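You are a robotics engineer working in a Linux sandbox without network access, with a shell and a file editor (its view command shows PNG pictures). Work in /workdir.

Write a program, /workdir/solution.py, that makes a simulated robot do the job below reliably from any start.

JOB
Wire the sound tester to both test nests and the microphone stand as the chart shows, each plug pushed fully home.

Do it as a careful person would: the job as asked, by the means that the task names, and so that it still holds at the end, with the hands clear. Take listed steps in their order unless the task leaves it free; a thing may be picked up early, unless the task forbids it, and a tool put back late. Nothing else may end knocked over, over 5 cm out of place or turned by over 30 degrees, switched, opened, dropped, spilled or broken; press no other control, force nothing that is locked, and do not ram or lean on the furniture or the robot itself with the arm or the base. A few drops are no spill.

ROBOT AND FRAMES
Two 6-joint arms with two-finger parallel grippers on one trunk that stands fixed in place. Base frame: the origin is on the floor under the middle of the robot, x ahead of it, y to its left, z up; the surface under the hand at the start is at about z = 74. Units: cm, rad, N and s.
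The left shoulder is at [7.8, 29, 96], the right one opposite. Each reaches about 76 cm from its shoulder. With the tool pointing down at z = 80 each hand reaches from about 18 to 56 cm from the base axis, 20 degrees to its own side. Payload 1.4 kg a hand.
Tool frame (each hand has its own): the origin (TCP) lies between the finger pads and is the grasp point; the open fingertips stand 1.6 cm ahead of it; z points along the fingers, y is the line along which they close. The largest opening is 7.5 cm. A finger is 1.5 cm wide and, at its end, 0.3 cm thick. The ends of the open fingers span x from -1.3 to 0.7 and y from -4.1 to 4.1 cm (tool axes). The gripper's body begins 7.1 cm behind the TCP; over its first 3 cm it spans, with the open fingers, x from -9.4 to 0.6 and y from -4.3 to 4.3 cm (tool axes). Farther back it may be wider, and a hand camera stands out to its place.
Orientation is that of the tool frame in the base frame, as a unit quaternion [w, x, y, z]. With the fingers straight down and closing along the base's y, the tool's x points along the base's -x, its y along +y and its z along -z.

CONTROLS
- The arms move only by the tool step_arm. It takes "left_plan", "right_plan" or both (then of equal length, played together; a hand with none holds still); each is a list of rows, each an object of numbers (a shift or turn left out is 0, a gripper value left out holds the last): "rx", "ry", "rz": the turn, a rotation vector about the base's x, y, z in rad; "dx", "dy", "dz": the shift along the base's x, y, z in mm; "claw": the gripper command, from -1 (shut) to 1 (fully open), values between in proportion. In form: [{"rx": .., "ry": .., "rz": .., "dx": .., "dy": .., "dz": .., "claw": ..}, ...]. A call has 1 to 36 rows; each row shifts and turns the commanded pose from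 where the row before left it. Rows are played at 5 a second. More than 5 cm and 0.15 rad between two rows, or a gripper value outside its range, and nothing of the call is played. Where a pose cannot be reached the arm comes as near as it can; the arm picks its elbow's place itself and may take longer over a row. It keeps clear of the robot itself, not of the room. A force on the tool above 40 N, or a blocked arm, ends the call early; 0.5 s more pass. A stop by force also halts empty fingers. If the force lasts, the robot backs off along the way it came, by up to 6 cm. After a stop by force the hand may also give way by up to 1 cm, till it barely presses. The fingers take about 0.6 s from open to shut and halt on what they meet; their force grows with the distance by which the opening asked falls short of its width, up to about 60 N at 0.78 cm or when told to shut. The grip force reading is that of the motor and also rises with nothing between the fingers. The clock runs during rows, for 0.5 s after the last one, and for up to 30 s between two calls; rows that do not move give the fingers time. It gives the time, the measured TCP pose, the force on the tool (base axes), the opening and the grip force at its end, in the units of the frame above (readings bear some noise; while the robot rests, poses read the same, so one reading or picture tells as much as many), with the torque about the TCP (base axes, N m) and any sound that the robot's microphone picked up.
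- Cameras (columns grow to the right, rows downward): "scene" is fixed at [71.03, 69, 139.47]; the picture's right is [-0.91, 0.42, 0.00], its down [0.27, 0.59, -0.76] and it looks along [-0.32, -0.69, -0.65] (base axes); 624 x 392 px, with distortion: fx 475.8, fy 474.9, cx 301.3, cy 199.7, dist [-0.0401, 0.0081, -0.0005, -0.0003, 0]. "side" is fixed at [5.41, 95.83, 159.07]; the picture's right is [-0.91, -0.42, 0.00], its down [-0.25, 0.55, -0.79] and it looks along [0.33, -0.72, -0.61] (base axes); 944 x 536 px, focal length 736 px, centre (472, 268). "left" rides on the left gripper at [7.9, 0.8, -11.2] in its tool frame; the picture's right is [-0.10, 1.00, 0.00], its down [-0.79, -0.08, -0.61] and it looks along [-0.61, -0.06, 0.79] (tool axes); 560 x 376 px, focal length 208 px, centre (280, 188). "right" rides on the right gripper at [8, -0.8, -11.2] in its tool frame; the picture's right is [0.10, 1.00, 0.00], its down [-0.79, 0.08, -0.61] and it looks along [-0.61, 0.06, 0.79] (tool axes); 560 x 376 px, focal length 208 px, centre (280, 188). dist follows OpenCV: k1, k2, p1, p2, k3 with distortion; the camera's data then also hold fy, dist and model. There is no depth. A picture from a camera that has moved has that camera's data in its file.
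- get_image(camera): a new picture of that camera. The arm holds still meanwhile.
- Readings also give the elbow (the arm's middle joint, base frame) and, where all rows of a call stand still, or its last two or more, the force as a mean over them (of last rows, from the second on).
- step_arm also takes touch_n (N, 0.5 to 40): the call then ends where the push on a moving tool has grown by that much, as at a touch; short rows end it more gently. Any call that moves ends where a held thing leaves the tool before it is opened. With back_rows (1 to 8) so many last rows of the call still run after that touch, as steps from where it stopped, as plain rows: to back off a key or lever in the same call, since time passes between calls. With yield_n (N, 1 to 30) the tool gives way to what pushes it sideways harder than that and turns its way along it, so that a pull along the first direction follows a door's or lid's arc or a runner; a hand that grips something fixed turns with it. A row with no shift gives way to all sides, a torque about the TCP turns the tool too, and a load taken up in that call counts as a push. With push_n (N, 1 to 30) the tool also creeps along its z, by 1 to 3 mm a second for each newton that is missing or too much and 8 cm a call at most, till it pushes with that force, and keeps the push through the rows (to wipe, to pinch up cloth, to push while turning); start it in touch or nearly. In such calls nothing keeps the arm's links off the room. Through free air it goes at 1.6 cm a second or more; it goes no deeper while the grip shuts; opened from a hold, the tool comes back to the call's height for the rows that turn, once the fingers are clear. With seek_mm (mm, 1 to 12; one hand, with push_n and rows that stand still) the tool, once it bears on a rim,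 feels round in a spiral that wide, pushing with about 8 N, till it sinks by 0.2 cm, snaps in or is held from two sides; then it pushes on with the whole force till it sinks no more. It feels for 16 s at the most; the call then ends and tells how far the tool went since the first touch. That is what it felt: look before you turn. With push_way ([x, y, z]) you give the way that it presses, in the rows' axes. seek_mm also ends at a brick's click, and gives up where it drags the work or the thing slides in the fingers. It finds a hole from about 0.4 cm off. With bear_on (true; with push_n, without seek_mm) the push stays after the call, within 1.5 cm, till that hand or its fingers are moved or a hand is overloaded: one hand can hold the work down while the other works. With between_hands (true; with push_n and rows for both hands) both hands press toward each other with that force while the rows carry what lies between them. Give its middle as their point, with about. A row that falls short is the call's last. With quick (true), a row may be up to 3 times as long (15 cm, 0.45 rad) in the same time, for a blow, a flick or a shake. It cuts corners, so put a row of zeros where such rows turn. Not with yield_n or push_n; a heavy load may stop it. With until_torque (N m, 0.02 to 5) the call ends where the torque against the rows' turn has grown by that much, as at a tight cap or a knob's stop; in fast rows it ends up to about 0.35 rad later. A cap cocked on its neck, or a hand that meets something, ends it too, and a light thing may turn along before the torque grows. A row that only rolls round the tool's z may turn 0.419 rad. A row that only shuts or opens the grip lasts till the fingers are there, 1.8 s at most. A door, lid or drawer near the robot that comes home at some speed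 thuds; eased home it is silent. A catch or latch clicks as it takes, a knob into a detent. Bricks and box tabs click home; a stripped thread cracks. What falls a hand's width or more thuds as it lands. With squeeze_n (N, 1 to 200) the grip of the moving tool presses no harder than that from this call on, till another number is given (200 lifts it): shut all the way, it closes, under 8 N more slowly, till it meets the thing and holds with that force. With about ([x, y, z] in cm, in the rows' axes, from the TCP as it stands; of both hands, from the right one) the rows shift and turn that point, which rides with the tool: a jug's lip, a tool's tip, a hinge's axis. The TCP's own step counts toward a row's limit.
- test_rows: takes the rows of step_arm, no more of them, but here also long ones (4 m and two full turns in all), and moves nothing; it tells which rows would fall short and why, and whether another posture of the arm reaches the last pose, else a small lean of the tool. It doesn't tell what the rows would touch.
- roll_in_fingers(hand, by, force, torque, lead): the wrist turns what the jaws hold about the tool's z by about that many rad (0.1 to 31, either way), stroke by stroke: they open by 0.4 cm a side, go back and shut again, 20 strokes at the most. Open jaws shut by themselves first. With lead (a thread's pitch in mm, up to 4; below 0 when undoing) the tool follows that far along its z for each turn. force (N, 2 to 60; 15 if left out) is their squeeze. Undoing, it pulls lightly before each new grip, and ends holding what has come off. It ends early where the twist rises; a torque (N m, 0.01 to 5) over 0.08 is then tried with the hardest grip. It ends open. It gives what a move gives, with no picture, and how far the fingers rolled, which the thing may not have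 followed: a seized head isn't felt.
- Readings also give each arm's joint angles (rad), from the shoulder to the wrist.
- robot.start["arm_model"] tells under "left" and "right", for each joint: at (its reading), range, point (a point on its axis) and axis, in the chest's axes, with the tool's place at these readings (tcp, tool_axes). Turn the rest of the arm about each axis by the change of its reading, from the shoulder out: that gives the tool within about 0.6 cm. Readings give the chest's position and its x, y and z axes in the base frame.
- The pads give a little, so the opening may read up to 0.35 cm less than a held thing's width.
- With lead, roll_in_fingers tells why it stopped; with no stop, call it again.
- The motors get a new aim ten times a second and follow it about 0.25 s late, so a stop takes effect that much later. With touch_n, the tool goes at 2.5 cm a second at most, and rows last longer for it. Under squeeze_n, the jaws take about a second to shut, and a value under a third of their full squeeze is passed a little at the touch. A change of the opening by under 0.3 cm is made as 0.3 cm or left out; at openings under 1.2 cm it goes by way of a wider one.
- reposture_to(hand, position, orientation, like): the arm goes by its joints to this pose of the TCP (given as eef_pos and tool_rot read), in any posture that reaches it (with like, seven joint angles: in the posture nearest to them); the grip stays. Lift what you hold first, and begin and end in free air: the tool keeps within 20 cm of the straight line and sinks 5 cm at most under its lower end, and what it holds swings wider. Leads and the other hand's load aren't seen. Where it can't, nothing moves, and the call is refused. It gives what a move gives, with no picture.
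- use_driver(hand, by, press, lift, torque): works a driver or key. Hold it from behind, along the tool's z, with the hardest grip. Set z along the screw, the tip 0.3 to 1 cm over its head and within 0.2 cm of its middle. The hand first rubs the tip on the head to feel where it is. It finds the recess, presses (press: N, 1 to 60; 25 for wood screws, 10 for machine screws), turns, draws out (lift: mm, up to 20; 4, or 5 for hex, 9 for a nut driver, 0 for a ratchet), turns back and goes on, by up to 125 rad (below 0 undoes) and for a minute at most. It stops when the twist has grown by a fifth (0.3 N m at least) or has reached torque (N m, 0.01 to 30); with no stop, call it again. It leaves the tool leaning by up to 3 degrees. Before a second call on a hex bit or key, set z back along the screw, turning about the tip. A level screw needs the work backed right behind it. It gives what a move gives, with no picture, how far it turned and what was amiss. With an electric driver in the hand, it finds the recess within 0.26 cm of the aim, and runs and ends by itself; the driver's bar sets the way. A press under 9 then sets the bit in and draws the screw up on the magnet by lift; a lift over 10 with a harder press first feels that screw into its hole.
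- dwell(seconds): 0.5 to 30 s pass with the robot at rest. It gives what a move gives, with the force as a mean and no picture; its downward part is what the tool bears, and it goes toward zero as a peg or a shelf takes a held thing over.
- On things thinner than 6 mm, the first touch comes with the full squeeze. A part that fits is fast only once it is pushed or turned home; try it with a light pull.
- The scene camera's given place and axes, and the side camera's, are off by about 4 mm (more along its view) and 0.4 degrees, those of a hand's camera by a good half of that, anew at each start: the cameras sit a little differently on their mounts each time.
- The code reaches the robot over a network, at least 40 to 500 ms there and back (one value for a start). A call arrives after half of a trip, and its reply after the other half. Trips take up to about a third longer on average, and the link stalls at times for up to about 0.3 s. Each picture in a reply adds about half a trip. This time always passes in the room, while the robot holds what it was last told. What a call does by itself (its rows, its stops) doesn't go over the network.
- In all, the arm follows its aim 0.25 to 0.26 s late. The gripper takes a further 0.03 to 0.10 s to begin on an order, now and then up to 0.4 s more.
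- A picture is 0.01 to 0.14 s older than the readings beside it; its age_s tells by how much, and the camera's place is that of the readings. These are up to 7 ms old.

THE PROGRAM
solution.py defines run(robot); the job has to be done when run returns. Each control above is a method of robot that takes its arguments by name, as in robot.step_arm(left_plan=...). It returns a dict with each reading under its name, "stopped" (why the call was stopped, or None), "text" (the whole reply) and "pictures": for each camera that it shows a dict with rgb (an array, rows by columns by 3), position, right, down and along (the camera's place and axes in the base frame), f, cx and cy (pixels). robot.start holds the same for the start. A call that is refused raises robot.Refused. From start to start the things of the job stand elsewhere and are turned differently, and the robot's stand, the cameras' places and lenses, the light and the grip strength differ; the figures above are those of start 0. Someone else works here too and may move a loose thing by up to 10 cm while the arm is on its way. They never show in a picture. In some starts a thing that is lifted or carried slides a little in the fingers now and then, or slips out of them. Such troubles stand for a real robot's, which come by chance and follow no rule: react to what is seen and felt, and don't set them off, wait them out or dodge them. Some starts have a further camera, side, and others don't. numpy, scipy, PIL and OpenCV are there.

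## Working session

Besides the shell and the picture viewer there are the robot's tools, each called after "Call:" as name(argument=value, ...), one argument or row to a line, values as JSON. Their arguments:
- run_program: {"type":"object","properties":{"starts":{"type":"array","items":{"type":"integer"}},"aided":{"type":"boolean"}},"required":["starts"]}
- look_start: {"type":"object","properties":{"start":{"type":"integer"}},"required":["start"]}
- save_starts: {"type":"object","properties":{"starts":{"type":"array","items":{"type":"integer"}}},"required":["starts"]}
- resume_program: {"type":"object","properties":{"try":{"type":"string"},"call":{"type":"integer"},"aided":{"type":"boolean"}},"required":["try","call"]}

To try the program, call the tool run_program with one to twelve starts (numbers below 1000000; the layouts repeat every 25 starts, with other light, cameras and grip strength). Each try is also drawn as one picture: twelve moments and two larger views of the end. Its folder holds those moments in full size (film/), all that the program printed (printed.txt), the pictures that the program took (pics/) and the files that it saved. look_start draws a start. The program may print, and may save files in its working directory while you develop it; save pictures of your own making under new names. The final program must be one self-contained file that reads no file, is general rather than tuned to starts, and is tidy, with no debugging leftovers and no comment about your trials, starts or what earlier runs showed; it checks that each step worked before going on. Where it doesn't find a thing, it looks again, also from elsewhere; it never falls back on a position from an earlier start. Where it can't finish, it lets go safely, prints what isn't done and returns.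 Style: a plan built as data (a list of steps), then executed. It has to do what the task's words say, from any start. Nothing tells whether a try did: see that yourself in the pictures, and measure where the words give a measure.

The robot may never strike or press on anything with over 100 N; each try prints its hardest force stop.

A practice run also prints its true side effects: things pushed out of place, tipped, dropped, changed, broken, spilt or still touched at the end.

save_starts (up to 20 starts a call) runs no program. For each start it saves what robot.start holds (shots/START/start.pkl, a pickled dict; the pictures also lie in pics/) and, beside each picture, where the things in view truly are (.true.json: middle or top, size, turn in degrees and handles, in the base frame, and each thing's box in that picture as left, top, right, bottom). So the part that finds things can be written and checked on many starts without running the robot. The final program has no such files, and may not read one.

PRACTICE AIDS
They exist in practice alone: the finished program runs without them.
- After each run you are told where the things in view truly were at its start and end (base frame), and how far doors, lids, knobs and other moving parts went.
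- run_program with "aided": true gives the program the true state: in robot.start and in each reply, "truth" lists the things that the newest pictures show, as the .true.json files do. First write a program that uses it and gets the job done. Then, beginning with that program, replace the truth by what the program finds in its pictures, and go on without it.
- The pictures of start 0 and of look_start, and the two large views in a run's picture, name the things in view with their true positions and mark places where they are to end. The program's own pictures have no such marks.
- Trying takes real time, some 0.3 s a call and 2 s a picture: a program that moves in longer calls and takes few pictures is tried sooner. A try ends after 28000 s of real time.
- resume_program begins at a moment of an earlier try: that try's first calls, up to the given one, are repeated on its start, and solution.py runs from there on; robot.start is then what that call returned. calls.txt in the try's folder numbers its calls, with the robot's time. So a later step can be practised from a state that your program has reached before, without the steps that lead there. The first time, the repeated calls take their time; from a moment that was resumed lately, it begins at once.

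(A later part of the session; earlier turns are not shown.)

View /workdir/tmp/m.png

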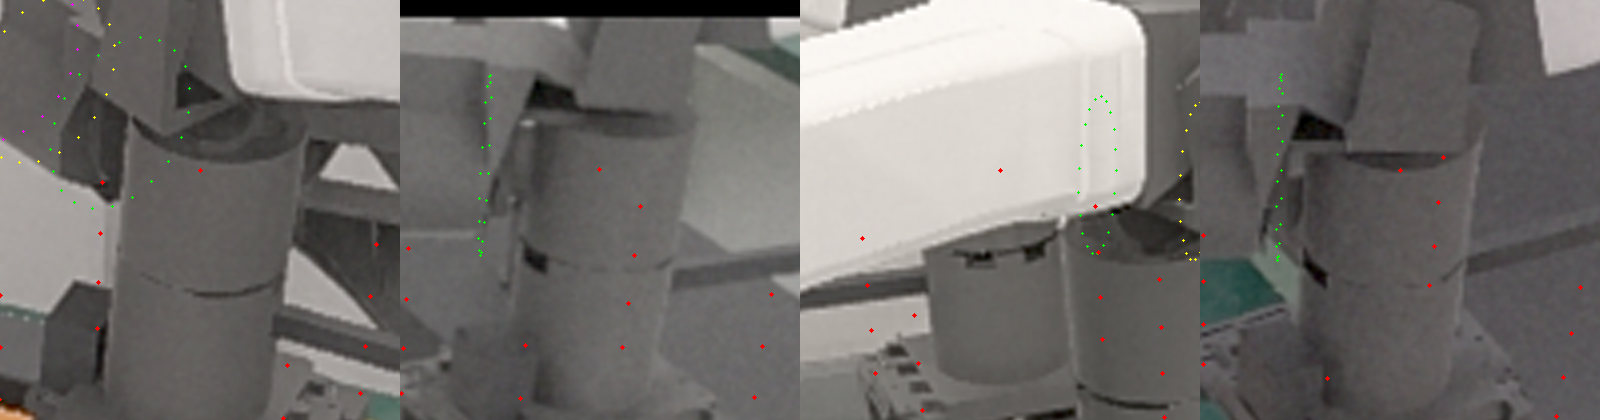

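```bash
cd /workdir && wc -l src/* exp/dbg.py && cat mk.sh && cat src/10_base.py src/20_view.py src/30_station.py
```

```text
   37 src/10_base.py
   91 src/20_view.py
  193 src/30_station.py
  175 src/35_plugs.py
   90 src/37_leads.py
  154 src/40_arm.py
   95 src/50_motion.py
   48 src/55_grips.py
  129 src/58_insertion.py
  234 src/60_job.py
   54 exp/dbg.py
 1300 total
#!/bin/bash
# mk.sh [d]  -> solution.py (d: with the logging lines)
cd /workdir
if [ -n "$1" ]; then cat src/*.py exp/dbg.py > solution.py; else cat src/*.py | grep -v '#D$' > solution.py; fi
python3 -m py_compile solution.py && wc -l solution.py
import itertools
from dataclasses import dataclass, replace

import cv2
import numpy as np
from scipy import ndimage
from scipy.spatial.transform import Rotation

HANDS = ("left", "right")
UP = np.array([0.0, 0.0, 1.0])


def turn(vector):
    return cv2.Rodrigues(np.asarray(vector, float))[0]


def turn_between(start, end):
    return Rotation.from_matrix(end @ start.T).as_rotvec()


def unit(v):
    return v / np.maximum(np.linalg.norm(v, axis=-1, keepdims=True), 1e-9)


def wrap(angle):
    return (angle + np.pi) % (2 * np.pi) - np.pi


def heading(angle):
    return np.array([np.cos(angle), np.sin(angle), 0.0])


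def tool_axes(yaw, pitch):
    """Fingers down, leant forward by pitch, then turned about the vertical by yaw."""
    return turn([0, 0, yaw]) @ turn([0, -pitch, 0]) @ np.diag([-1.0, 1.0, -1.0])


# ---------------------------------------------------------------- pictures

class View:
    """A picture with its camera; the columns of R are right, down and along."""

    def __init__(self, data):
        self.p = np.array(data["position"], float)
        self.R = Rotation.from_matrix(np.array([data["right"], data["down"], data["along"]]).T).as_matrix()
        self.K = np.array([[data["f"], 0, data["cx"] - 0.5], [0, data.get("fy", data["f"]), data["cy"] - 0.5],
                           [0, 0, 1.0]])
        self.dist = np.array(data.get("dist", np.zeros(5)), float)
        self.rgb = np.asarray(data["rgb"], np.float32)
        self.lab = cv2.cvtColor(self.rgb / 255, cv2.COLOR_RGB2Lab)
        self.free = np.ones(self.rgb.shape[:2], np.float32)
        self.maps, self.quality = {}, 0.0

    def project(self, points, p=None, R=None):
        local = (points - (self.p if p is None else p)) @ (self.R if R is None else R)
        depth = np.maximum(local[..., 2], 1e-3)
        x, y = np.clip(local[..., 0] / depth, -3, 3), np.clip(local[..., 1] / depth, -3, 3)
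        k1, k2, p1, p2, k3 = self.dist
        r = np.minimum(x * x + y * y, 1.0)
        gain = 1 + r * (k1 + r * (k2 + r * k3))
        x, y = x * gain + 2 * p1 * x * y + p2 * (r + 2 * x * x), y * gain + p1 * (r + 2 * y * y) + 2 * p2 * x * y
        return np.stack([x * self.K[0, 0] + self.K[0, 2], y * self.K[1, 1] + self.K[1, 2]], -1)

    def rays(self, pixels):
        flat = cv2.undistortPoints(np.reshape(pixels, (-1, 1, 2)).astype(float), self.K, self.dist)[:, 0]
        return unit(np.c_[flat, np.ones(len(flat))] @ self.R.T).reshape(np.shape(pixels)[:-1] + (3,))

    def sees(self, points):
        return sample(self.free, self.project(points)) > 0.99


def sample(image, pixels):
    """Interpolated values at pixels of any shape; zero outside the image."""
    flat = np.reshape(pixels, (-1, 2)).astype(np.float32)
    padded = np.pad(flat, ((0, 1024 - len(flat) % 1024), (0, 0))).reshape(-1, 1024, 2)
    values = cv2.remap(image, padded, None, cv2.INTER_LINEAR)
    return values.reshape((-1,) + image.shape[2:])[:len(flat)].reshape(np.shape(pixels)[:-1] + image.shape[2:])


def across(view, points, tangents):
    """Pixels of points on edges, and the edges' normals in the picture."""
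    pixels = view.project(points)
    along = unit(view.project(points + 0.05 * tangents) - pixels)
    return pixels, np.stack([along[:, 1], -along[:, 0]], -1)


def find_edges(view, pixels, normals, reach, contrast=None, spread=1.5):
    """Offset along each normal to the likeliest edge, and a weight for it.

    contrast is the expected direction of the colour step, or zero where it is unknown."""
    steps = np.arange(-reach - 1, reach + 1.01, 0.5)
    side = np.stack([-normals[:, 1], normals[:, 0]], -1)
    places = pixels[:, None] + steps[None, :, None] * normals[:, None]
    profile = np.mean([sample(view.lab, places + t * side[:, None]) for t in np.linspace(-spread, spread, 5)], 0)
    slope = ndimage.gaussian_filter1d(profile, 1.4, axis=1, order=1, mode="nearest") * 2
    strength = np.linalg.norm(slope, axis=2)
    if contrast is not None:
        strength = np.where(contrast.any(1)[:, None], np.einsum("nsc,nc->ns", slope, contrast), strength)
    peak = np.zeros(strength.shape, bool)
    peak[:, 2:-2] = (strength[:, 2:-2] >= strength[:, 1:-3]) & (strength[:, 2:-2] > strength[:, 3:-1])
    merit = np.where(peak, np.sqrt(np.maximum(strength, 0)) * np.exp(-0.7 * (steps / reach) ** 2), 0)
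    best, rows = np.clip(merit.argmax(1), 1, len(steps) - 2), np.arange(len(pixels))
    a, b, c = (strength[rows, best + i] for i in (-1, 0, 1))
    offset = steps[best] + np.clip(0.25 * (a - c) / np.minimum(a - 2 * b + c, -1e-6), -0.5, 0.5)
    clear = (sample(view.free, places[:, [0, -1]]) > 0.99).all(1)
    return offset, np.clip((b - 1.0) / 4.0, 0, 1) * (merit.max(1) > 0) * clear


def fit_edges(place, start, prior, information, pixels, normals, weights, scale):
    """Robust least squares for the parameters with which place() puts its pixels on the found edges."""
    x = start.copy()
    for _ in range(5):
        now = place(x)
        error = ((now - pixels) * normals).sum(1)
        jacobian = np.stack([((place(x + d) - now) * normals).sum(1) for d in 1e-4 * np.eye(len(x))], 1) / 1e-4
        w = weights / (1 + (error / scale) ** 2) ** 2
        normal = (jacobian.T * w) @ jacobian + information
        x = x - np.linalg.solve(normal, (jacobian.T * w) @ error + information @ (x - prior))
    return x, normal, ((place(x) - pixels) * normals).sum(1)


def tint(rgb):
    """Colour apart from brightness, and a little of the brightness."""
    total = rgb.sum(-1) + 40
    return np.stack([(rgb[..., 0] - rgb[..., 1]) / total, (rgb[..., 2] - (rgb[..., 0] + rgb[..., 1]) / 2) / total,
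                     0.1 * np.log(total)], -1).astype(np.float32)


# ---------------------------------------------------------------- the station

# Build of the station in cm. Origin: on the bench under the tester's middle socket.
BODIES = {  # lowest corner, highest corner, colour
    "nest 1": ((-3.0, 15.8, 0.1), (16.0, 28.2, 4.2), (55, 95, 160)),
    "tester": ((-3.0, -12.0, 0.1), (19.4, 12.0, 4.8), (180, 185, 182)),
    "nest 2": ((-3.0, -28.2, 0.1), (16.0, -15.8, 4.2), (215, 120, 40)),
    "stand": ((-3.0, -37.1, 0.1), (11.9, -31.3, 4.2), (55, 55, 60)),
}
SPEAKERS = [((6.3, y - 5.3, 4.2), (15.3, y + 5.3, 9.0)) for y in (22.0, -22.0)]
SOCKETS = {  # body, place along the row, colour
    "nest 1 AUDIO": ("nest 1", 24.6, "white"), "nest 1 POWER": ("nest 1", 19.4, "red"),
    "tester POWER 1": ("tester", 9.0, "red"), "tester AUDIO 1": ("tester", 4.5, "white"),
    "tester AUDIO 2": ("tester", 0.0, "white"), "tester POWER 2": ("tester", -4.5, "red"),
    "tester MIC": ("tester", -9.0, "yellow"), "nest 2 POWER": ("nest 2", -19.4, "red"),
    "nest 2 AUDIO": ("nest 2", -24.6, "white"), "stand MIC": ("stand", -34.2, "yellow"),
}
RING_RADIUS, BEVEL = 1.12, 0.28
BENCH = 74.0  # about, above the floor
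PAINT = {"red": (190, 55, 55), "white": (225, 225, 222), "yellow": (220, 185, 50), "bench": (40, 85, 72)}


def socket_place(name):
    body, y, _ = SOCKETS[name]
    return np.array([0.0, y, BODIES[body][1][2]])


def ground_height(points, margin=0.0):
    """Height of the station's bodies, or of the bench, under points."""
    height = np.zeros(np.shape(points)[:-1])
    for low, high, *_ in list(BODIES.values()) + SPEAKERS:
        over = ((points[..., :2] > np.subtract(low[:2], margin)) & (points[..., :2] < np.add(high[:2], margin))).all(-1)
        height = np.maximum(height, over * high[2])
    return height


def cast(origin, rays):
    """Distance to, and colour of, what each ray meets on the bare station; NaN colour where unknown."""
    rays = np.where(np.abs(rays) < 1e-9, 1e-9, rays)
    distance = np.where(rays[..., 2] < 0, -origin[2] / rays[..., 2], 1e3)
    spot = origin + rays * distance[..., None]
    on_bench = (np.abs(spot[..., 0] + 6) < 26) & (np.abs(spot[..., 1] + 3) < 37)
    colour = np.where(on_bench[..., None], PAINT["bench"], np.nan)
    for low, high, paint in list(BODIES.values()) + [(*s, (np.nan,) * 3) for s in SPEAKERS]:
        a, b = (low - origin) / rays, (high - origin) / rays
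        enter = np.minimum(a, b)
        near = enter.max(-1)
        hit = (near < np.maximum(a, b).min(-1)) & (near > 0) & (near < distance)
        distance = np.where(hit, near, distance)
        colour[hit] = np.where(enter[hit].argmax(-1) == 2, 1.0, 0.7)[:, None] * paint
    spot = origin + rays * distance[..., None]
    for name, (_, _, paint) in SOCKETS.items():
        colour[np.linalg.norm(spot - socket_place(name), axis=-1) < RING_RADIUS] = PAINT[paint]
    return distance, colour


def station_edges(eye):
    """Points along the bodies' rounded edges and the sockets' rings, their tangents, and how far each is trusted."""
    points, tangents, outward = [], [], []
    for low, high, _ in BODIES.values():
        core = np.array([low, high]) + [[BEVEL], [-BEVEL]]
        for axis, count in enumerate((18, 24, 9)):
            u, v = (axis + 1) % 3, (axis + 2) % 3
            for i, j, t in np.ndindex(2, 2, count):
                point, out = np.zeros((2, 3))
                point[[axis, u, v]] = np.interp(t, (-1, count), core[:, axis]), core[i, u], core[j, v]
                out[[u, v]] = 2 * i - 1, 2 * j - 1
                points.append(point)
                tangents.append(np.eye(3)[axis])
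                outward.append(out / np.sqrt(2))
    grazing = unit(np.cross(tangents, np.array(points) - eye))
    lean = (grazing * outward).sum(1, keepdims=True)
    outline = np.abs(lean) > 0.707
    keep = outline[:, 0] | (np.array(outward)[:, 2] > 0)
    trust = list(np.where(outline[:, 0], 0.5, 0.2)[keep])
    points = list((points + BEVEL * np.where(outline, grazing * np.sign(lean), outward))[keep])
    tangents = list(np.array(tangents)[keep])
    for name in SOCKETS:
        for angle in np.arange(20) * np.pi / 10:
            points.append(socket_place(name) + RING_RADIUS * heading(angle))
            tangents.append(heading(angle + np.pi / 2))
            trust.append(1.0)
    return np.array(points), np.array(tangents), np.array(trust)


def visible_edges(view):
    """The station's edges in sight, with the colour step that each should show."""
    points, tangents, trust = station_edges(view.p)
    rays = points - view.p
    keep = view.sees(points) & (cast(view.p, unit(rays))[0] > np.linalg.norm(rays, axis=1) - 1.0)
    points, tangents, trust = points[keep], tangents[keep], trust[keep]
    if len(points) < 20:
        return None
    pixels, normals = across(view, points, tangents)
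    sides = np.stack([cast(view.p, view.rays(pixels + s * normals))[1] for s in (-1.0, 1.0)])
    lab = cv2.cvtColor(np.nan_to_num(sides).astype(np.float32) / 255, cv2.COLOR_RGB2Lab)
    step = lab[1] - lab[0]
    telling = ~np.isnan(sides).any((0, 2)) & (np.linalg.norm(step[:, 1:], axis=1) + 0.5 * abs(step[:, 0]) > 20)
    return points, tangents, trust, unit(step) * telling[:, None]


def aim_by_colour(view, reach):
    """Turn the camera so that the station's painted areas fall where the picture has them."""
    size = np.array(view.free.shape[::-1]) // 2
    margin = reach // 2
    grid = np.stack(np.meshgrid(*(np.arange(-margin, n + margin) * 2 + 0.5 for n in size)), -1)
    model = tint(cast(view.p, view.rays(grid))[1])
    known = (~np.isnan(model[..., 0])).astype(np.float32)
    free = (cv2.resize(view.free, size, interpolation=cv2.INTER_AREA) > 0.99).astype(np.float32)
    seen = tint(cv2.resize(view.rgb, size, interpolation=cv2.INTER_AREA))
    best = (-np.inf, None)
    for roll in np.arange(-2, 3) * reach * 0.0015:
        spin = cv2.getRotationMatrix2D(tuple(view.K[:2, 2] / 2 + margin), np.degrees(roll), 1)
        a, mask = (cv2.warpAffine(m, spin, known.shape[::-1]) for m in (np.nan_to_num(model), known))
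        score = masked_match(a, mask, seen, free)
        row, column = np.unravel_index(score.argmax(), score.shape)
        if score.max() > best[0]:
            best = (score.max(), np.array([-(row - margin) * 2 / view.K[0, 0], (column - margin) * 2 / view.K[0, 0], roll]))
    view.R = view.R @ turn(best[1])
    return best[0]


def masked_match(large, large_mask, small, small_mask):
    """Normalised correlation of two masked colour images at each place of the small one in the large."""
    def slide(a, b):
        return cv2.matchTemplate(np.float32(a), np.float32(b), cv2.TM_CCORR)
    count = np.maximum(slide(large_mask, small_mask), 1)
    cross = spread_a = spread_b = 0
    for c in range(3):
        a, b = large[..., c] * large_mask, small[..., c] * small_mask
        sum_a, sum_b = slide(a, small_mask), slide(large_mask, b)
        cross = cross + slide(a, b) - sum_a * sum_b / count
        spread_a = spread_a + slide(a * large[..., c], small_mask) - sum_a ** 2 / count
        spread_b = spread_b + slide(large_mask, b * small[..., c]) - sum_b ** 2 / count
    return cross / np.sqrt(np.maximum(spread_a, 1) * np.maximum(spread_b, 1))


def register(view, pivot, covariance, reaches, by_colour=False):
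    """Fit the camera's pose to the station's edges.

    Gives the share of edges found, the change (a shift, and a turn about pivot) and its covariance."""
    p0, R0 = view.p, view.R
    if by_colour:
        aim_by_colour(view, 40)
    first_turn = turn_between(R0, view.R)
    x = np.r_[p0 - pivot - turn(first_turn) @ (p0 - pivot), first_turn]

    def pose(x):
        change = turn(x[3:])
        return pivot + x[:3] + change @ (p0 - pivot), change @ R0

    for reach in reaches:
        edges = visible_edges(view)
        if edges is None:
            return 0.0, x, covariance
        points, tangents, trust, contrast = edges
        pixels, normals = across(view, points, tangents)
        offset, weights = find_edges(view, pixels, normals, reach, contrast)
        x, normal, error = fit_edges(lambda x: view.project(points, *pose(x)), x, np.zeros(6), np.linalg.inv(covariance),
                                     pixels + offset[:, None] * normals, normals, weights * trust,
                                     0.35 * reach + 0.3)
        view.p, view.R = pose(x)
    return np.mean((np.abs(error) < 1.0) & (weights > 0)), x, np.linalg.inv(normal)


def find_station(view):
    """Move a view from the base frame into the station's; gives the base's place and heading there, or None."""
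    def grid(xs, ys):
        return np.stack(np.broadcast_arrays(xs[:, None], ys[None], 4.4), -1)

    area, around = grid(np.arange(5, 95, 0.5), np.arange(-80, 80, 0.5)), grid(np.arange(-20, 20, 0.5), np.arange(-44, 44, 0.5))
    area = area + UP * BENCH
    seen, free = tint(sample(view.rgb, view.project(area))), np.float32(view.sees(area))

    def match(angle, eye):
        spots, eye = around @ turn(UP * angle), eye @ turn(UP * angle)
        model = tint(cast(eye, unit(spots - eye))[1])
        known = np.float32(~np.isnan(model[..., 0]) & (np.abs(spots[..., 0] - 2) < 13))
        score = masked_match(seen, free, np.nan_to_num(model), known)
        score *= (cv2.matchTemplate(free, known, cv2.TM_CCORR).clip(0) / known.sum()) ** 0.3
        return score.max(), angle, area[np.unravel_index(score.argmax(), score.shape)] - around[0, 0]

    p, R, fits = view.p, view.R, []
    rough = max((match(angle, UP * 1000) for angle in (-0.25, 0, 0.25)), key=lambda guess: guess[0])[2]
    guesses = sorted((match(angle, p - rough) for angle in np.radians(np.arange(-24, 25, 3))), key=lambda guess: -guess[0])
    for (_, angle, origin), by_colour in itertools.product(guesses[:3], (False, True)):
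        view.p, view.R = (p - origin) @ turn(UP * angle), turn(-UP * angle) @ R
        doubt = np.diag([1.5, 1.5, 0.8, 0.03, 0.03, 0.06]) ** 2
        fits.append((register(view, np.zeros(3), doubt, (8, 5, 3, 2, 2), by_colour)[0], view.p, view.R))
    view.quality, view.p, view.R = max(fits, key=lambda fit: fit[0])
    base = view.R @ R.T
    angle = np.arctan2(base[1, 0], base[0, 0])
    return np.r_[turn(UP * angle) @ (view.p @ base - p), angle] if view.quality > 0.65 else None
```

```bash
cd /workdir && cat src/35_plugs.py src/37_leads.py
```

```text
# ---------------------------------------------------------------- plugs

PLUG_RADIUS = {"red": 0.6, "white": 0.6, "yellow": 0.7}
PIN_LENGTH = {"red": 1.0, "white": 1.4, "yellow": 3.0}
PIN_RADIUS = {"red": 0.27, "white": 0.18, "yellow": 0.32}
BODY_LENGTH, RELIEF_LENGTH, CABLE_LENGTH = 3.0, 1.0, 34.0


@dataclass
class Plug:
    colour: str
    nose: np.ndarray  # middle of the body's front face
    way: np.ndarray  # in which the pin points
    score: float = 0.0

    def at(self, along):
        return self.nose + np.multiply.outer(along, self.way)

    @property
    def middle(self):
        return self.at(-BODY_LENGTH / 2)

    @property
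    def body(self):
        return self.at(np.linspace(0, -BODY_LENGTH, 7))

    @property
    def tip(self):
        return self.at(PIN_LENGTH[self.colour])

    def moved(self, p, R):
        return Plug(self.colour, p + R @ self.nose, R @ self.way, self.score)


def paint_map(view, colour):
    """For each pixel, how like the bench or a lead of this colour it is, from 0 to 1."""
    if colour not in view.maps:
        rgb = cv2.GaussianBlur(view.rgb, (0, 0), 0.6)
        red, blue = np.moveaxis(tint(rgb)[..., :2], -1, 0)
        if colour == "bench":
            like = np.minimum((-red - 0.015) / 0.03, (0.09 - blue) / 0.03)
        elif colour == "red":
            like = np.minimum((red + 0.02) / 0.26, (blue + 0.36) / 0.1)
        elif colour == "yellow":
            like = np.minimum((-blue - 0.06) / 0.16, (0.24 - red) / 0.08)
        else:
            size = int(np.clip(4.0 * view.K[0, 0] / view.p[2], 21, 61)) | 1
            level = np.log(np.minimum(rgb[..., 0], 1.15 * rgb[..., 2]) + 20)
            ground = cv2.morphologyEx(level, cv2.MORPH_OPEN, np.ones((size, size)))
            top = cv2.dilate(level, np.ones((size // 4, size // 4)))
            like = np.minimum((level - ground) / np.maximum(top - ground, 0.45) * 1.6 - 0.35,
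                              (0.17 - np.hypot(red, blue)) / 0.07)
        view.maps[colour] = np.float32(np.clip(like, 0, 1))
    return view.maps[colour]


def lead_map(view, colour):
    """Evidence for a lead of this colour, from -0.5 to 0.5; none where the gripper or another lead is in the way."""
    if ("lead", colour) not in view.maps:
        others = np.max([paint_map(view, other) for other in ("red", "yellow") if other != colour], 0)
        hidden = np.maximum(1 - view.free, cv2.dilate(others, np.ones((2, 2))) * (1 - paint_map(view, colour)))
        view.maps["lead", colour] = paint_map(view, colour) * (1 - hidden) + 0.5 * hidden - 0.5
    return view.maps["lead", colour]


def plug_likeness(view, colour, noses, ways):
    """How well a plug at each of these poses matches the picture: about 1 for a plug in clear view."""
    radius, pin = PLUG_RADIUS[colour], PIN_LENGTH[colour]
    sideways = unit(np.cross(ways, noses - view.p))

    def share(alongs, offsets):
        s, t = (m.ravel()[:, None, None] for m in np.meshgrid(alongs, offsets))
        return 0.5 + sample(lead_map(view, colour), view.project(noses + s * ways + t * sideways)).mean(0)

    body = np.linspace(-2.75, -0.25, 6)
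    filled = np.minimum(np.minimum(share(body, [0.25 - radius]), share(body, [radius - 0.25])), share(body, [0]))
    ends = share([-2.75, -0.25], [0.25 - radius, radius - 0.25])
    flanks = share(body, [-radius - 0.25, radius + 0.25])
    shoulders = share([0.45, -3.7], [-0.6, 0.6])
    behind = share([-3.5, -3.8], [-0.2, 0, 0.2]) + share([-4.4, -4.8], [0])
    ahead = share([0.5, 0.8], [-0.22, 0, 0.22]) + share([pin + 0.4, pin + 0.8], [0])
    return filled * (0.3 + 0.5 * ends - 0.35 * flanks - 0.35 * shoulders + 0.125 * (behind - ahead))


def plug_outline(plug, eye):
    """Points on a plug's outline as seen from eye, their tangents, and the directions out of the plug."""
    radius, ray = PLUG_RADIUS[plug.colour], unit(plug.middle - eye)
    side = unit(np.cross(plug.way, ray))
    back = np.cross(plug.way, side) * np.sign(plug.way @ ray)
    outline = []
    for sign in (-1, 1):
        outline += [(plug.at(s) + sign * radius * side, plug.way, sign * side) for s in np.linspace(-2.7, -0.3, 9)]
        for along, out in ((0, 1), (-BODY_LENGTH, -1)):
            for share in (0.62, 0.72, 0.82):
                rim = sign * share * side + out * np.sqrt(1 - share ** 2) * back
                outline.append((plug.at(along) + radius * rim, np.cross(plug.way, rim), out * plug.way))
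    return (np.array(m) for m in zip(*outline))


def fit_plug(view, plug, shifts, spin, doubt, reaches, painted=True):
    """Shift the plug along two directions and turn it about a third till its outline lies on the picture's edges."""
    colour = cv2.cvtColor(np.float32([[PAINT[plug.colour], PAINT["bench"]]]) / 255, cv2.COLOR_RGB2Lab)[0]

    def change(x):
        R = turn(x[2] * spin)
        return plug.middle + x[:2] @ shifts - R @ plug.middle, R

    x = np.zeros(3)
    for reach in reaches:
        p, R = change(x)
        points, tangents, outward = plug_outline(plug, (view.p - p) @ R)
        pixels, normals = across(view, p + points @ R.T, tangents @ R.T)
        normals *= np.sign(((view.project(p + (points + 0.1 * outward) @ R.T) - pixels) * normals).sum(1))[:, None]
        contrast = np.tile(unit(colour[1] - colour[0]), (len(points), 1)) if painted else None
        offset, weights = find_edges(view, pixels, normals, reach, contrast, spread=0.5)
        x, _, error = fit_edges(lambda x: view.project(change(x)[0] + points @ change(x)[1].T), x, np.zeros(3),
                                np.diag(np.array(doubt) ** -2.0), pixels + offset[:, None] * normals, normals,
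                                weights, 0.35 * reach + 0.3)
    return plug.moved(*change(x)), np.mean((np.abs(error) < 1.2) & (weights > 0))


def line_gap(a, b):
    """Least distance between two sets of points."""
    return np.linalg.norm(a[:, None] - b[None], axis=2).min()


def find_plugs(view, colours=tuple(PLUG_RADIUS), on_station=False):
    """The plugs that lie flat on the bench, or else on the station's bodies."""
    return [plug for colour in colours for plug in plugs_of_colour(view, colour, on_station)]


def plugs_of_colour(view, colour, on_station):
    radius = PLUG_RADIUS[colour]
    thickness = cv2.distanceTransform(np.uint8(paint_map(view, colour) * view.free > 0.5), cv2.DIST_L2, 5)
    rows, columns = np.nonzero((thickness > 1.5) & (thickness >= cv2.dilate(thickness, np.ones((3, 3)))))
    if len(rows) == 0:
        return []
    rays = view.rays(np.c_[columns, rows])
    distance = cast(view.p - UP * radius, rays)[0]
    seeds, width = view.p + rays * distance[:, None], thickness[rows, columns] * distance / view.K[0, 0]
    ground = ground_height(seeds)
    keep = ((width > 0.33) & (width < 2.0) & (rays[:, 2] < -0.3) & (np.abs(seeds[:, :2] - [-12, 0]) < [28, 60]).all(1)
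            & (np.abs(seeds[:, 2] - radius - ground) < 0.2) & ((ground > 0) == on_station))
    if not on_station:
        ring = seeds[:, None] + 1.8 * np.array([heading(angle) for angle in np.arange(16) * np.pi / 8])
        keep &= sample(paint_map(view, "bench") + 0.5 * (1 - view.free), view.project(ring)).mean(1) > 0.3
    seeds = seeds[keep][np.unique(np.round(seeds[keep] / 0.4), axis=0, return_index=True)[1]]
    ways = np.repeat([heading(angle) for angle in np.arange(36) * np.pi / 18], 7, axis=0)
    leads = ways * np.tile(np.linspace(0.6, 2.4, 7), 36)[:, None]
    guesses = []
    for seed in seeds:
        scores = plug_likeness(view, colour, seed + leads, ways)
        guesses.append(Plug(colour, seed + leads[scores.argmax()], ways[scores.argmax()], scores.max()))
    plugs = []
    for guess in sorted(guesses, key=lambda plug: -plug.score):
        if guess.score > 0.35 and all(line_gap(guess.body, plug.body) > 0.8 for plug in plugs):
            plug, edges = fit_plug(view, guess, np.eye(3)[:2], UP, (0.3, 0.3, 0.15), (3, 2, 2))
            plug.score = plug_likeness(view, colour, plug.nose[None], plug.way[None])[0] * min(edges + 0.1, 1)
            if plug.score > 0.35 and all(line_gap(plug.body, other.body) > 0.8 for other in plugs):
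                plugs.append(plug)
    return plugs


def nose_corners(view, mount, held, shifts):
    """For each shift of a held plug along its axis, how clearly the picture has the corners of its nose there."""
    def colour(along, aside):
        return sample(view.lab, view.project(held.at(shifts + along) + [0, aside, 0], *mount))

    radius, front, corner = PLUG_RADIUS[held.colour], 0, 0
    for side, reach in itertools.product((-1, 1), (0.08, 0.16, 0.24)):
        inner, outer = (colour(-reach, side * aside) - colour(reach, side * aside) for aside in (radius - 0.17, radius + 0.2))
        front, corner = front + inner / 6, corner + (inner - outer) / 6
    return np.minimum(np.linalg.norm(front, axis=1), np.linalg.norm(corner, axis=1))


# ---------------------------------------------------------------- leads

CHART = [("nest 1 POWER", "tester POWER 1"), ("tester POWER 2", "nest 2 POWER"), ("tester MIC", "stand MIC"),
         ("nest 1 AUDIO", "tester AUDIO 1"), ("tester AUDIO 2", "nest 2 AUDIO")]
SURE = 0.62  # score of a plug that is surely one


class Lead:
    """The lead that is to join two sockets."""

    def __init__(self, sockets):
        self.sockets, self.colour = sockets, SOCKETS[sockets[0]][2]
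        self.place = np.mean([socket_place(name) for name in sockets], 0)
        self.loose = [None, None]  # its unplugged ends, as last seen
        self.seated = []

    def strain(self, plug):
        """How far this end would be from a seated one, as a share of the cable's length."""
        length = BODY_LENGTH + RELIEF_LENGTH
        return max([np.linalg.norm(socket_place(name) + UP * length - plug.at(-length)) for name in self.seated],
                   default=0) / CABLE_LENGTH

    def surprise(self, plugs):
        """How unlikely it is that these are its loose ends now; None stands for an end that isn't seen."""
        def rarity(*gaps):
            return np.log1p(sum(np.sum(np.square(gap)) for gap in gaps))

        def relation(a, b):
            axes = np.array([a.way, np.cross(UP, a.way)])
            return np.r_[axes @ (b.middle - a.middle), 3 * axes @ b.way]

        doubt = moved = 0
        for old, new in zip(self.loose, plugs):
            if new is None:
                doubt += 8
            else:
                doubt += 10 * max(0.75 - new.score, 0) + 10 * (self.strain(new) > 1.1)
                moved += (rarity(new.middle - old.middle, 2 * (new.way - old.way)) if old
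                          else rarity((new.middle - self.place)[1] / 15))
        if len(plugs) == 2 and all(plugs):
            if all(self.loose):
                moved = min(moved, 2.5 + rarity(relation(*plugs) - relation(*self.loose)))
            else:  # a lead is laid out with its ends side by side
                moved += rarity(np.abs(relation(*plugs)) - [0, 5, 3, 0])
        return doubt + moved


def share_out(leads, plugs):
    """The likeliest sharing of plugs among the loose ends of leads of their colour."""
    def shares(lead):
        picks = set(itertools.permutations([*range(len(plugs)), -1, -1], len(lead.loose)))
        return [(lead.surprise([(plugs + [None])[i] for i in pick]), pick) for pick in sorted(picks)]

    def cost(choice):
        taken = [i for _, pick in choice for i in pick if i >= 0]
        return sum(surprise for surprise, _ in choice) if len(set(taken)) == len(taken) else np.inf

    return [[(plugs + [None])[i] for i in pick] for _, pick in min(itertools.product(*map(shares, leads)), key=cost)]


def distinct(plugs):
    """The best of each set of sightings of one plug."""
    kept = []
    for plug in sorted(plugs, key=lambda plug: -plug.score):
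        if all(line_gap(plug.body, other.body) > 0.9 for other in kept):
            kept.append(plug)
    return kept


def clutter(views, points):
    """For points on the bench: 1 where a lead lies, 0 where it is bare, and a half where no view shows it."""
    least = np.full(np.shape(points)[:-1], 2.0)
    for view in views:
        leads = np.max([paint_map(view, colour) for colour in PLUG_RADIUS], 0)
        least = np.where(view.sees(points), np.minimum(least, sample(leads, view.project(points))), least)
    return np.where(least > 1, 0.5, least)


def beside(plug, alongs, asides):
    """A grid of points around a lying plug."""
    along, aside = (m.reshape(-1, 1) for m in np.meshgrid(alongs, asides))
    return plug.nose + along * plug.way + aside * np.cross(UP, plug.way)


def crowding(views, plug):
    """How much lies where the fingers have to go."""
    asides = np.outer([-1, 1], PLUG_RADIUS[plug.colour] + np.array([0.5, 0.75, 1.0]))
    return clutter(views, beside(plug, np.linspace(-2.8, -0.2, 9), asides)).mean()
```

```bash
cd /workdir && cat src/40_arm.py src/50_motion.py src/55_grips.py
```

```text
# ---------------------------------------------------------------- the arms

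JOINTS = [0, 1, 3, 4, 5, 6]
FINGER = np.array([(0.56, 0, 1.6), (-0.5, 0, 1.6), (0.56, 0.3, 1.6), (-0.5, 0.3, 1.6), (0.56, 2.4, -5.2), (0.6, 0, -7.1),
                   (0.6, 2.5, -7.1), (-8.2, 0, -7.1), (-8.2, 2.5, -7.1), (-2.4, 0.5, -0.5), (-4.1, 1.0, -2.5)])
FINGER_LINES = np.array([((0.55, 2.39, -5.16), (0.56, 0.735, -1.23)), ((0.56, 0.735, -1.23), (0.56, 0.25, 1.49)),
                         ((-0.85, -0.02, 1.25), (-4.12, 0.165, -2.5))])
PALM = np.array([(x, y, z) for x in (-9.4, 0.6) for y in (-4.3, 4.3) for z in (-7.1, -9.0, -11.0, -13.0)])


def gripper_parts(opening):
    """Corners of the two fingers and of the palm, in the tool's frame."""
    return [(FINGER + [0, opening / 2, 0]) * [1, side, 1] for side in (-1, 1)] + [PALM]


class Arm:
    """One arm's kinematics: as its motors read them, and as they truly are in the station's frame."""

    def __init__(self, name, start):
        model, chest = start["arm_model"][name], np.array(start["chest position"])
        axes = np.array(start["chest axes"])
        self.name, self.side = name, 1 if name == "left" else -1
        self.zero, self.limits = np.array(model["at"])[JOINTS], np.array(model["range"])[JOINTS]
        self.pivots = chest + np.array(model["point"])[JOINTS] @ axes
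        self.axes = unit(np.array(model["axis"])[JOINTS] @ axes)
        self.tool = chest + model["tcp"] @ axes, Rotation.from_matrix((model["tool_axes"] @ axes).T).as_matrix()
        self.take_reading(start)
        camera, (p, R, _) = View(start["pictures"][name]), self.as_read(self.q)
        self.mount = self.given_mount = R.T @ (camera.p - p), R.T @ camera.R
        self.mount_quality = 0.3
        self.errors = np.zeros(10)  # of the six joints, then the base's place and heading in the station's frame
        self.doubt = np.diag([0.04] * 6 + [1.0, 1.0, 0.7, 0.01]) ** 2
        self.seen_at = self.q
        self.command = p, R
        self.sag = np.zeros(6)  # what the joints need on top of their aim to carry the arm

    def take_reading(self, reply):
        w, *xyz = reply[self.name + "_tool_rot"]
        self.q = self.solve(np.array(reply[self.name + "_eef_pos"]), Rotation.from_quat([*xyz, w]).as_matrix(),
                            np.array(reply[self.name + "_joint angles"])[JOINTS], self.as_read)[0]
        self.opening = reply[self.name + "_opening"]

    def as_read(self, q):
        """The tool's place, axes and Jacobian in the base frame."""
        R, shift, pivots, axes = np.eye(3), np.zeros(3), [], []
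        for pivot, axis, angle in zip(self.pivots, self.axes, q - self.zero):
            pivots.append(R @ pivot + shift)
            axes.append(R @ axis)
            R = R @ turn(axis * angle)
            shift = pivots[-1] - R @ pivot
        p = R @ self.tool[0] + shift
        return p, R @ self.tool[1], np.c_[np.cross(axes, p - pivots), axes].T

    def truly(self, q):
        """The tool's place, axes and Jacobian in the station's frame."""
        p, R, J = self.as_read(q + self.errors[:6])
        base = turn(UP * self.errors[9])
        return base @ p + self.errors[6:9], base @ R, np.r_[base @ J[:3], base @ J[3:]]

    @property
    def pose(self):
        return self.truly(self.q)[:2]

    def solve(self, p, R, q, model=None):
        """Joint angles for a pose, and by how much they miss it."""
        scale = np.repeat([1.0, 20.0], 3)
        for _ in range(30):
            now_p, now_R, J = (model or self.truly)(q)
            miss = np.r_[p - now_p, turn_between(now_R, R)] * scale
            if np.linalg.norm(miss) < 0.003:
                break
            J = J * scale[:, None]
            step = np.linalg.solve(J.T @ J + 0.3 * np.eye(6), J.T @ miss)
            q = np.clip(q + step * min(1, 0.4 / np.abs(step).max()), *self.limits.T)
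        return q, np.linalg.norm(miss)

    def from_base(self, point):
        return turn(UP * self.errors[9]) @ point + self.errors[6:9]

    def bearing(self, point):
        """The heading from the shoulder to a point."""
        x, y, _ = point - self.from_base(self.pivots[0])
        return np.arctan2(y, x)

    def reaches(self, pose, margin=0.05):
        q, miss = self.solve(*pose, self.zero)
        return miss < 0.05 and np.abs(q[:, None] - self.limits).min() > margin

    def fit_mount(self, picture):
        """Find how the camera sits on the hand from the outline of the empty fingers; the best fit is kept."""
        view, shares = View(picture), np.linspace(0.15, 0.85, 10)[:, None, None]
        start, run = FINGER_LINES[:, 0] + [0, self.opening / 2, 0], FINGER_LINES[:, 1] - FINGER_LINES[:, 0]
        points, tangents = (np.concatenate([m * [1, side, 1] for side in (1, -1)]).reshape(-1, 3)
                            for m in (start + shares * run, unit(run) + 0 * shares))

        def mount(x):
            return self.given_mount[0] + x[:3], turn(x[3:]) @ self.given_mount[1]

        x = np.zeros(6)
        for reach in (12, 8, 5, 3, 2):
            view.p, view.R = mount(x)
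            pixels, normals = across(view, points, tangents)
            offset, weights = find_edges(view, pixels, normals, reach)
            x, _, error = fit_edges(lambda x: view.project(points, *mount(x)), x, np.zeros(6),
                                    np.diag(np.repeat([0.25, 0.003], 3) ** -2.0), pixels + offset[:, None] * normals,
                                    normals, weights, 0.35 * reach + 0.3)
        quality = np.mean((np.abs(error) < 0.5) * weights)
        if quality > self.mount_quality:
            self.mount, self.mount_quality = mount(x), quality

    def place_camera(self, view):
        p, R, _ = self.truly(self.q)
        view.p, view.R = p + R @ self.mount[0], R @ self.mount[1]

    def own_view(self, picture):
        """The hand's picture, placed in the station's frame, with the gripper masked out."""
        view = View(picture)
        R = view.R @ self.given_mount[1].T
        self.q = self.solve(view.p - R @ self.given_mount[0], R, self.q, self.as_read)[0]
        for part in gripper_parts(self.opening):
            hull = cv2.convexHull(view.project(part, *self.mount).astype(np.int32))
            cv2.fillConvexPoly(view.free, hull, 0)
        view.free = cv2.erode(view.free, np.ones((5, 5)))
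        self.place_camera(view)
        return view

    def locate(self, view, loaded=False):
        """Place the view by the station in it, and learn the arm's errors from that unless the arm is bent by a load."""
        drift = 0.002 ** 2 + 0.012 ** 2 * np.linalg.norm(self.q - self.seen_at) + 0.015 ** 2 * loaded
        doubt = self.doubt + np.diag([drift] * 6 + [0] * 4)
        p, _, J = self.truly(self.q)
        H = np.c_[J, np.eye(6)[:, :3], np.r_[np.cross(UP, p - self.errors[6:9]), UP]]
        before = H @ doubt @ H.T
        fits = []
        for reaches, by_colour in (((3, 2, 2), False), ((8, 5, 3, 2, 2), False), ((8, 5, 3, 2, 2), True)):
            self.place_camera(view)
            fits.append(register(view, p, before, reaches, by_colour) + (view.p, view.R))
            if len(fits) > 1 and max(fit[0] for fit in fits) > 0.7:
                break
        quality, change, after, view.p, view.R = max(fits, key=lambda fit: fit[0])
        if quality < 0.58:
            self.place_camera(view)
        elif not loaded:
            gain = doubt @ H.T @ np.linalg.inv(before)
            self.errors = self.errors + gain @ change
            self.doubt, self.seen_at = doubt - gain @ (before - after) @ gain.T, self.q
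        return quality

    def pose_in(self, view):
        """The tool's pose as the view's place gives it."""
        R = view.R @ self.mount[1].T
        return view.p - R @ self.mount[0], R


# ---------------------------------------------------------------- motion

STIFFNESS = np.array([80.0, 80, 80, 10, 10, 10]) * 100  # N cm per rad
PLAY = np.array([8.0, 15, 14, 15, 11, 11]) / 1000  # rad by which friction keeps a joint behind its command


class Stopped(Exception):
    """A move ended before its last row."""


def claw(opening):
    return float(np.clip(opening / 3.75 - 1, -1, 1))


def glide(start, end, speed):
    """Poses from start to end, one for each row, easing in and out."""
    shift, spin = end[0] - start[0], turn_between(start[1], end[1])
    count = int(np.ceil(1.3 * max(np.linalg.norm(shift) / speed, np.linalg.norm(spin) / min(0.05 * speed, 0.13), 0.1)))
    shares = [t - 0.3 * np.sin(2 * np.pi * t) / (2 * np.pi) for t in np.arange(1, count + 1) / count]
    return [(start[0] + s * shift, turn(s * spin) @ start[1]) for s in shares]


class Rig:
    """Moves the arms in the station's frame, making up for their softness and friction."""

    def __init__(self, robot):
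        self.robot = robot
        self.arms = [Arm(name, robot.start) for name in HANDS]
        self.snapped = False

    def take(self, reply):
        self.snapped |= "heard: snap" in reply["text"]
        for arm in self.arms:
            arm.take_reading(reply)

    def play(self, arm, angles, opening=None, rest=2):
        """Command these joint angles, one set a row, then rest for some rows."""
        rows = []
        for q in angles:
            p, R, _ = arm.as_read(np.clip(q, *arm.limits.T))
            shift, spin = p - arm.command[0], turn_between(arm.command[1], R)
            count = int(max(np.linalg.norm(shift) / 4.9, np.linalg.norm(spin) / 0.148)) + 1
            rows += [dict(zip(("dx", "dy", "dz", "rx", "ry", "rz"), (np.r_[10 * shift, spin] / count).tolist()))] * count
            arm.command = p, R
        rows += [{"dx": 0.0}] * rest
        if opening is not None:
            rows[0] = dict(rows[0], claw=claw(opening))
        for first in range(0, len(rows), 36):
            reply = self.robot.step_arm(**{arm.name + "_plan": rows[first:first + 36]})
            self.take(reply)
            if reply["stopped"]:
                arm.command = arm.as_read(arm.q)[:2]
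                raise Stopped(reply["stopped"])

    def lead(self, arm, poses):
        """Commands that take the arm through the poses, the last aim, and which way each joint ends up going."""
        q, anchor, way, angles = arm.q, arm.q, np.zeros(6), []
        for p, R in poses:
            q = arm.solve(p, R, q)[0]
            moved = np.abs(q - anchor) > 0.002
            way, anchor = np.where(moved, np.sign(q - anchor), way), np.where(moved, q, anchor)
            angles.append(q + arm.sag + way * PLAY)
        return angles, q, way

    def move(self, arm, *waypoints, speed=3.5, opening=None, within=None, free=True):
        """Go through the waypoints; with within, correct the last till it is met to so many cm."""
        for _ in range(5):
            stops = (arm.pose,) + waypoints
            poses = [pose for start, end in zip(stops, stops[1:]) for pose in glide(start, end, speed)]
            angles, aim, way = self.lead(arm, poses)
            self.play(arm, angles, opening)
            if free:
                arm.sag = np.clip(arm.sag + 0.7 * (aim - arm.q) * np.abs(way), -0.08, 0.08)
            miss = np.linalg.norm(arm.pose[0] - waypoints[-1][0])
            if within is None or miss < within:
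                break
            waypoints, opening = waypoints[-1:], None
        return miss

    def press(self, arm, poses, forces, point=np.zeros(3), way=-UP, rest=2):
        """Go through the poses, one a row, pushing this way at a point of the tool with these forces."""
        angles = self.lead(arm, poses)[0]
        _, R, J = arm.truly(arm.q)
        give = J.T @ np.r_[way, np.cross(R @ point, way)] / STIFFNESS
        self.play(arm, [q + force * give for q, force in zip(angles, forces)], rest=rest)

    def picture(self, camera):
        return self.robot.get_image(camera=camera)["pictures"][camera]

    def look(self, arm, loaded=False):
        view = arm.own_view(self.picture(arm.name))
        view.quality = arm.locate(view, loaded)
        return view


# ---------------------------------------------------------------- grips

OPEN = 2.6  # cm between the fingers on their way to a plug


@dataclass(frozen=True)
class Grip:
    """A way to take a lying plug from above."""
    pitch: float
    pin_ahead: bool = False

    def pose(self, plug):
        """The tool's pose with the fingertips on the ground on both sides of the plug."""
        x, y, _ = plug.way if self.pin_ahead else -plug.way
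        R = tool_axes(np.arctan2(y, x), self.pitch)
        p = plug.middle - 1.1 * R[:, 2]
        p[2] = plug.middle[2] - PLUG_RADIUS[plug.colour] - (FINGER[:2] @ R[2]).min() + 0.1
        return p, R

    def fits(self, arm, plug, margin=0.05):
        p, R = self.pose(plug)
        corners = p + np.concatenate(gripper_parts(OPEN)) @ R.T
        ground = np.maximum(ground_height(corners, 0.8), 9.0 * (np.hypot(corners[:, 0], np.abs(corners[:, 1] + 5).clip(30) - 30) < 1.5))
        return ((corners[:, 2] > ground + 0.5)[ground > plug.middle[2]].all()
                and arm.reaches((p, R), margin) and arm.reaches((p + 6 * UP, R), 0.01))


PLUGGING_GRIP = Grip(np.radians(-32))  # with the plug upright, the hand and its camera then clear the bench
CARRYING_GRIPS = [Grip(pitch, pin_ahead) for pitch in (0.0, 0.3, -0.3, 0.6) for pin_ahead in (False, True)]


def plugging_axes(arm, socket):
    return tool_axes(arm.bearing(socket_place(socket)), PLUGGING_GRIP.pitch + np.pi / 2)


def free_spots(views, lead, plug):
    """Poses on the bench at which to lay a plug down, the best first."""
    spots, costs = [], []
    for x, y, yaw in itertools.product(np.arange(-29, -17, 1.5), np.arange(-38, 31, 2.0), (-0.5, -0.25, 0, 0.25, 0.5)):
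        spot = Plug(plug.colour, np.array([x, y, PLUG_RADIUS[plug.colour]]), -heading(yaw), plug.score)
        if abs(y - plug.nose[1]) < 30 and lead.strain(spot) < 0.92:
            spots.append(spot)
            costs.append(0.1 * np.linalg.norm(spot.nose - plug.nose) + 0.05 * abs(y - lead.place[1]) + 0.5 * abs(yaw)
                         + 0.5 * np.linalg.norm(spot.way - plug.way) + 15 * max(lead.strain(spot) - 0.75, 0))
    areas = np.array([beside(spot, np.arange(-4, 2, 0.4), np.arange(-2.4, 2.5, 0.4)) for spot in spots])
    return [spots[i] for i in np.argsort(costs + 40 * clutter(views, areas).mean(1))]
```

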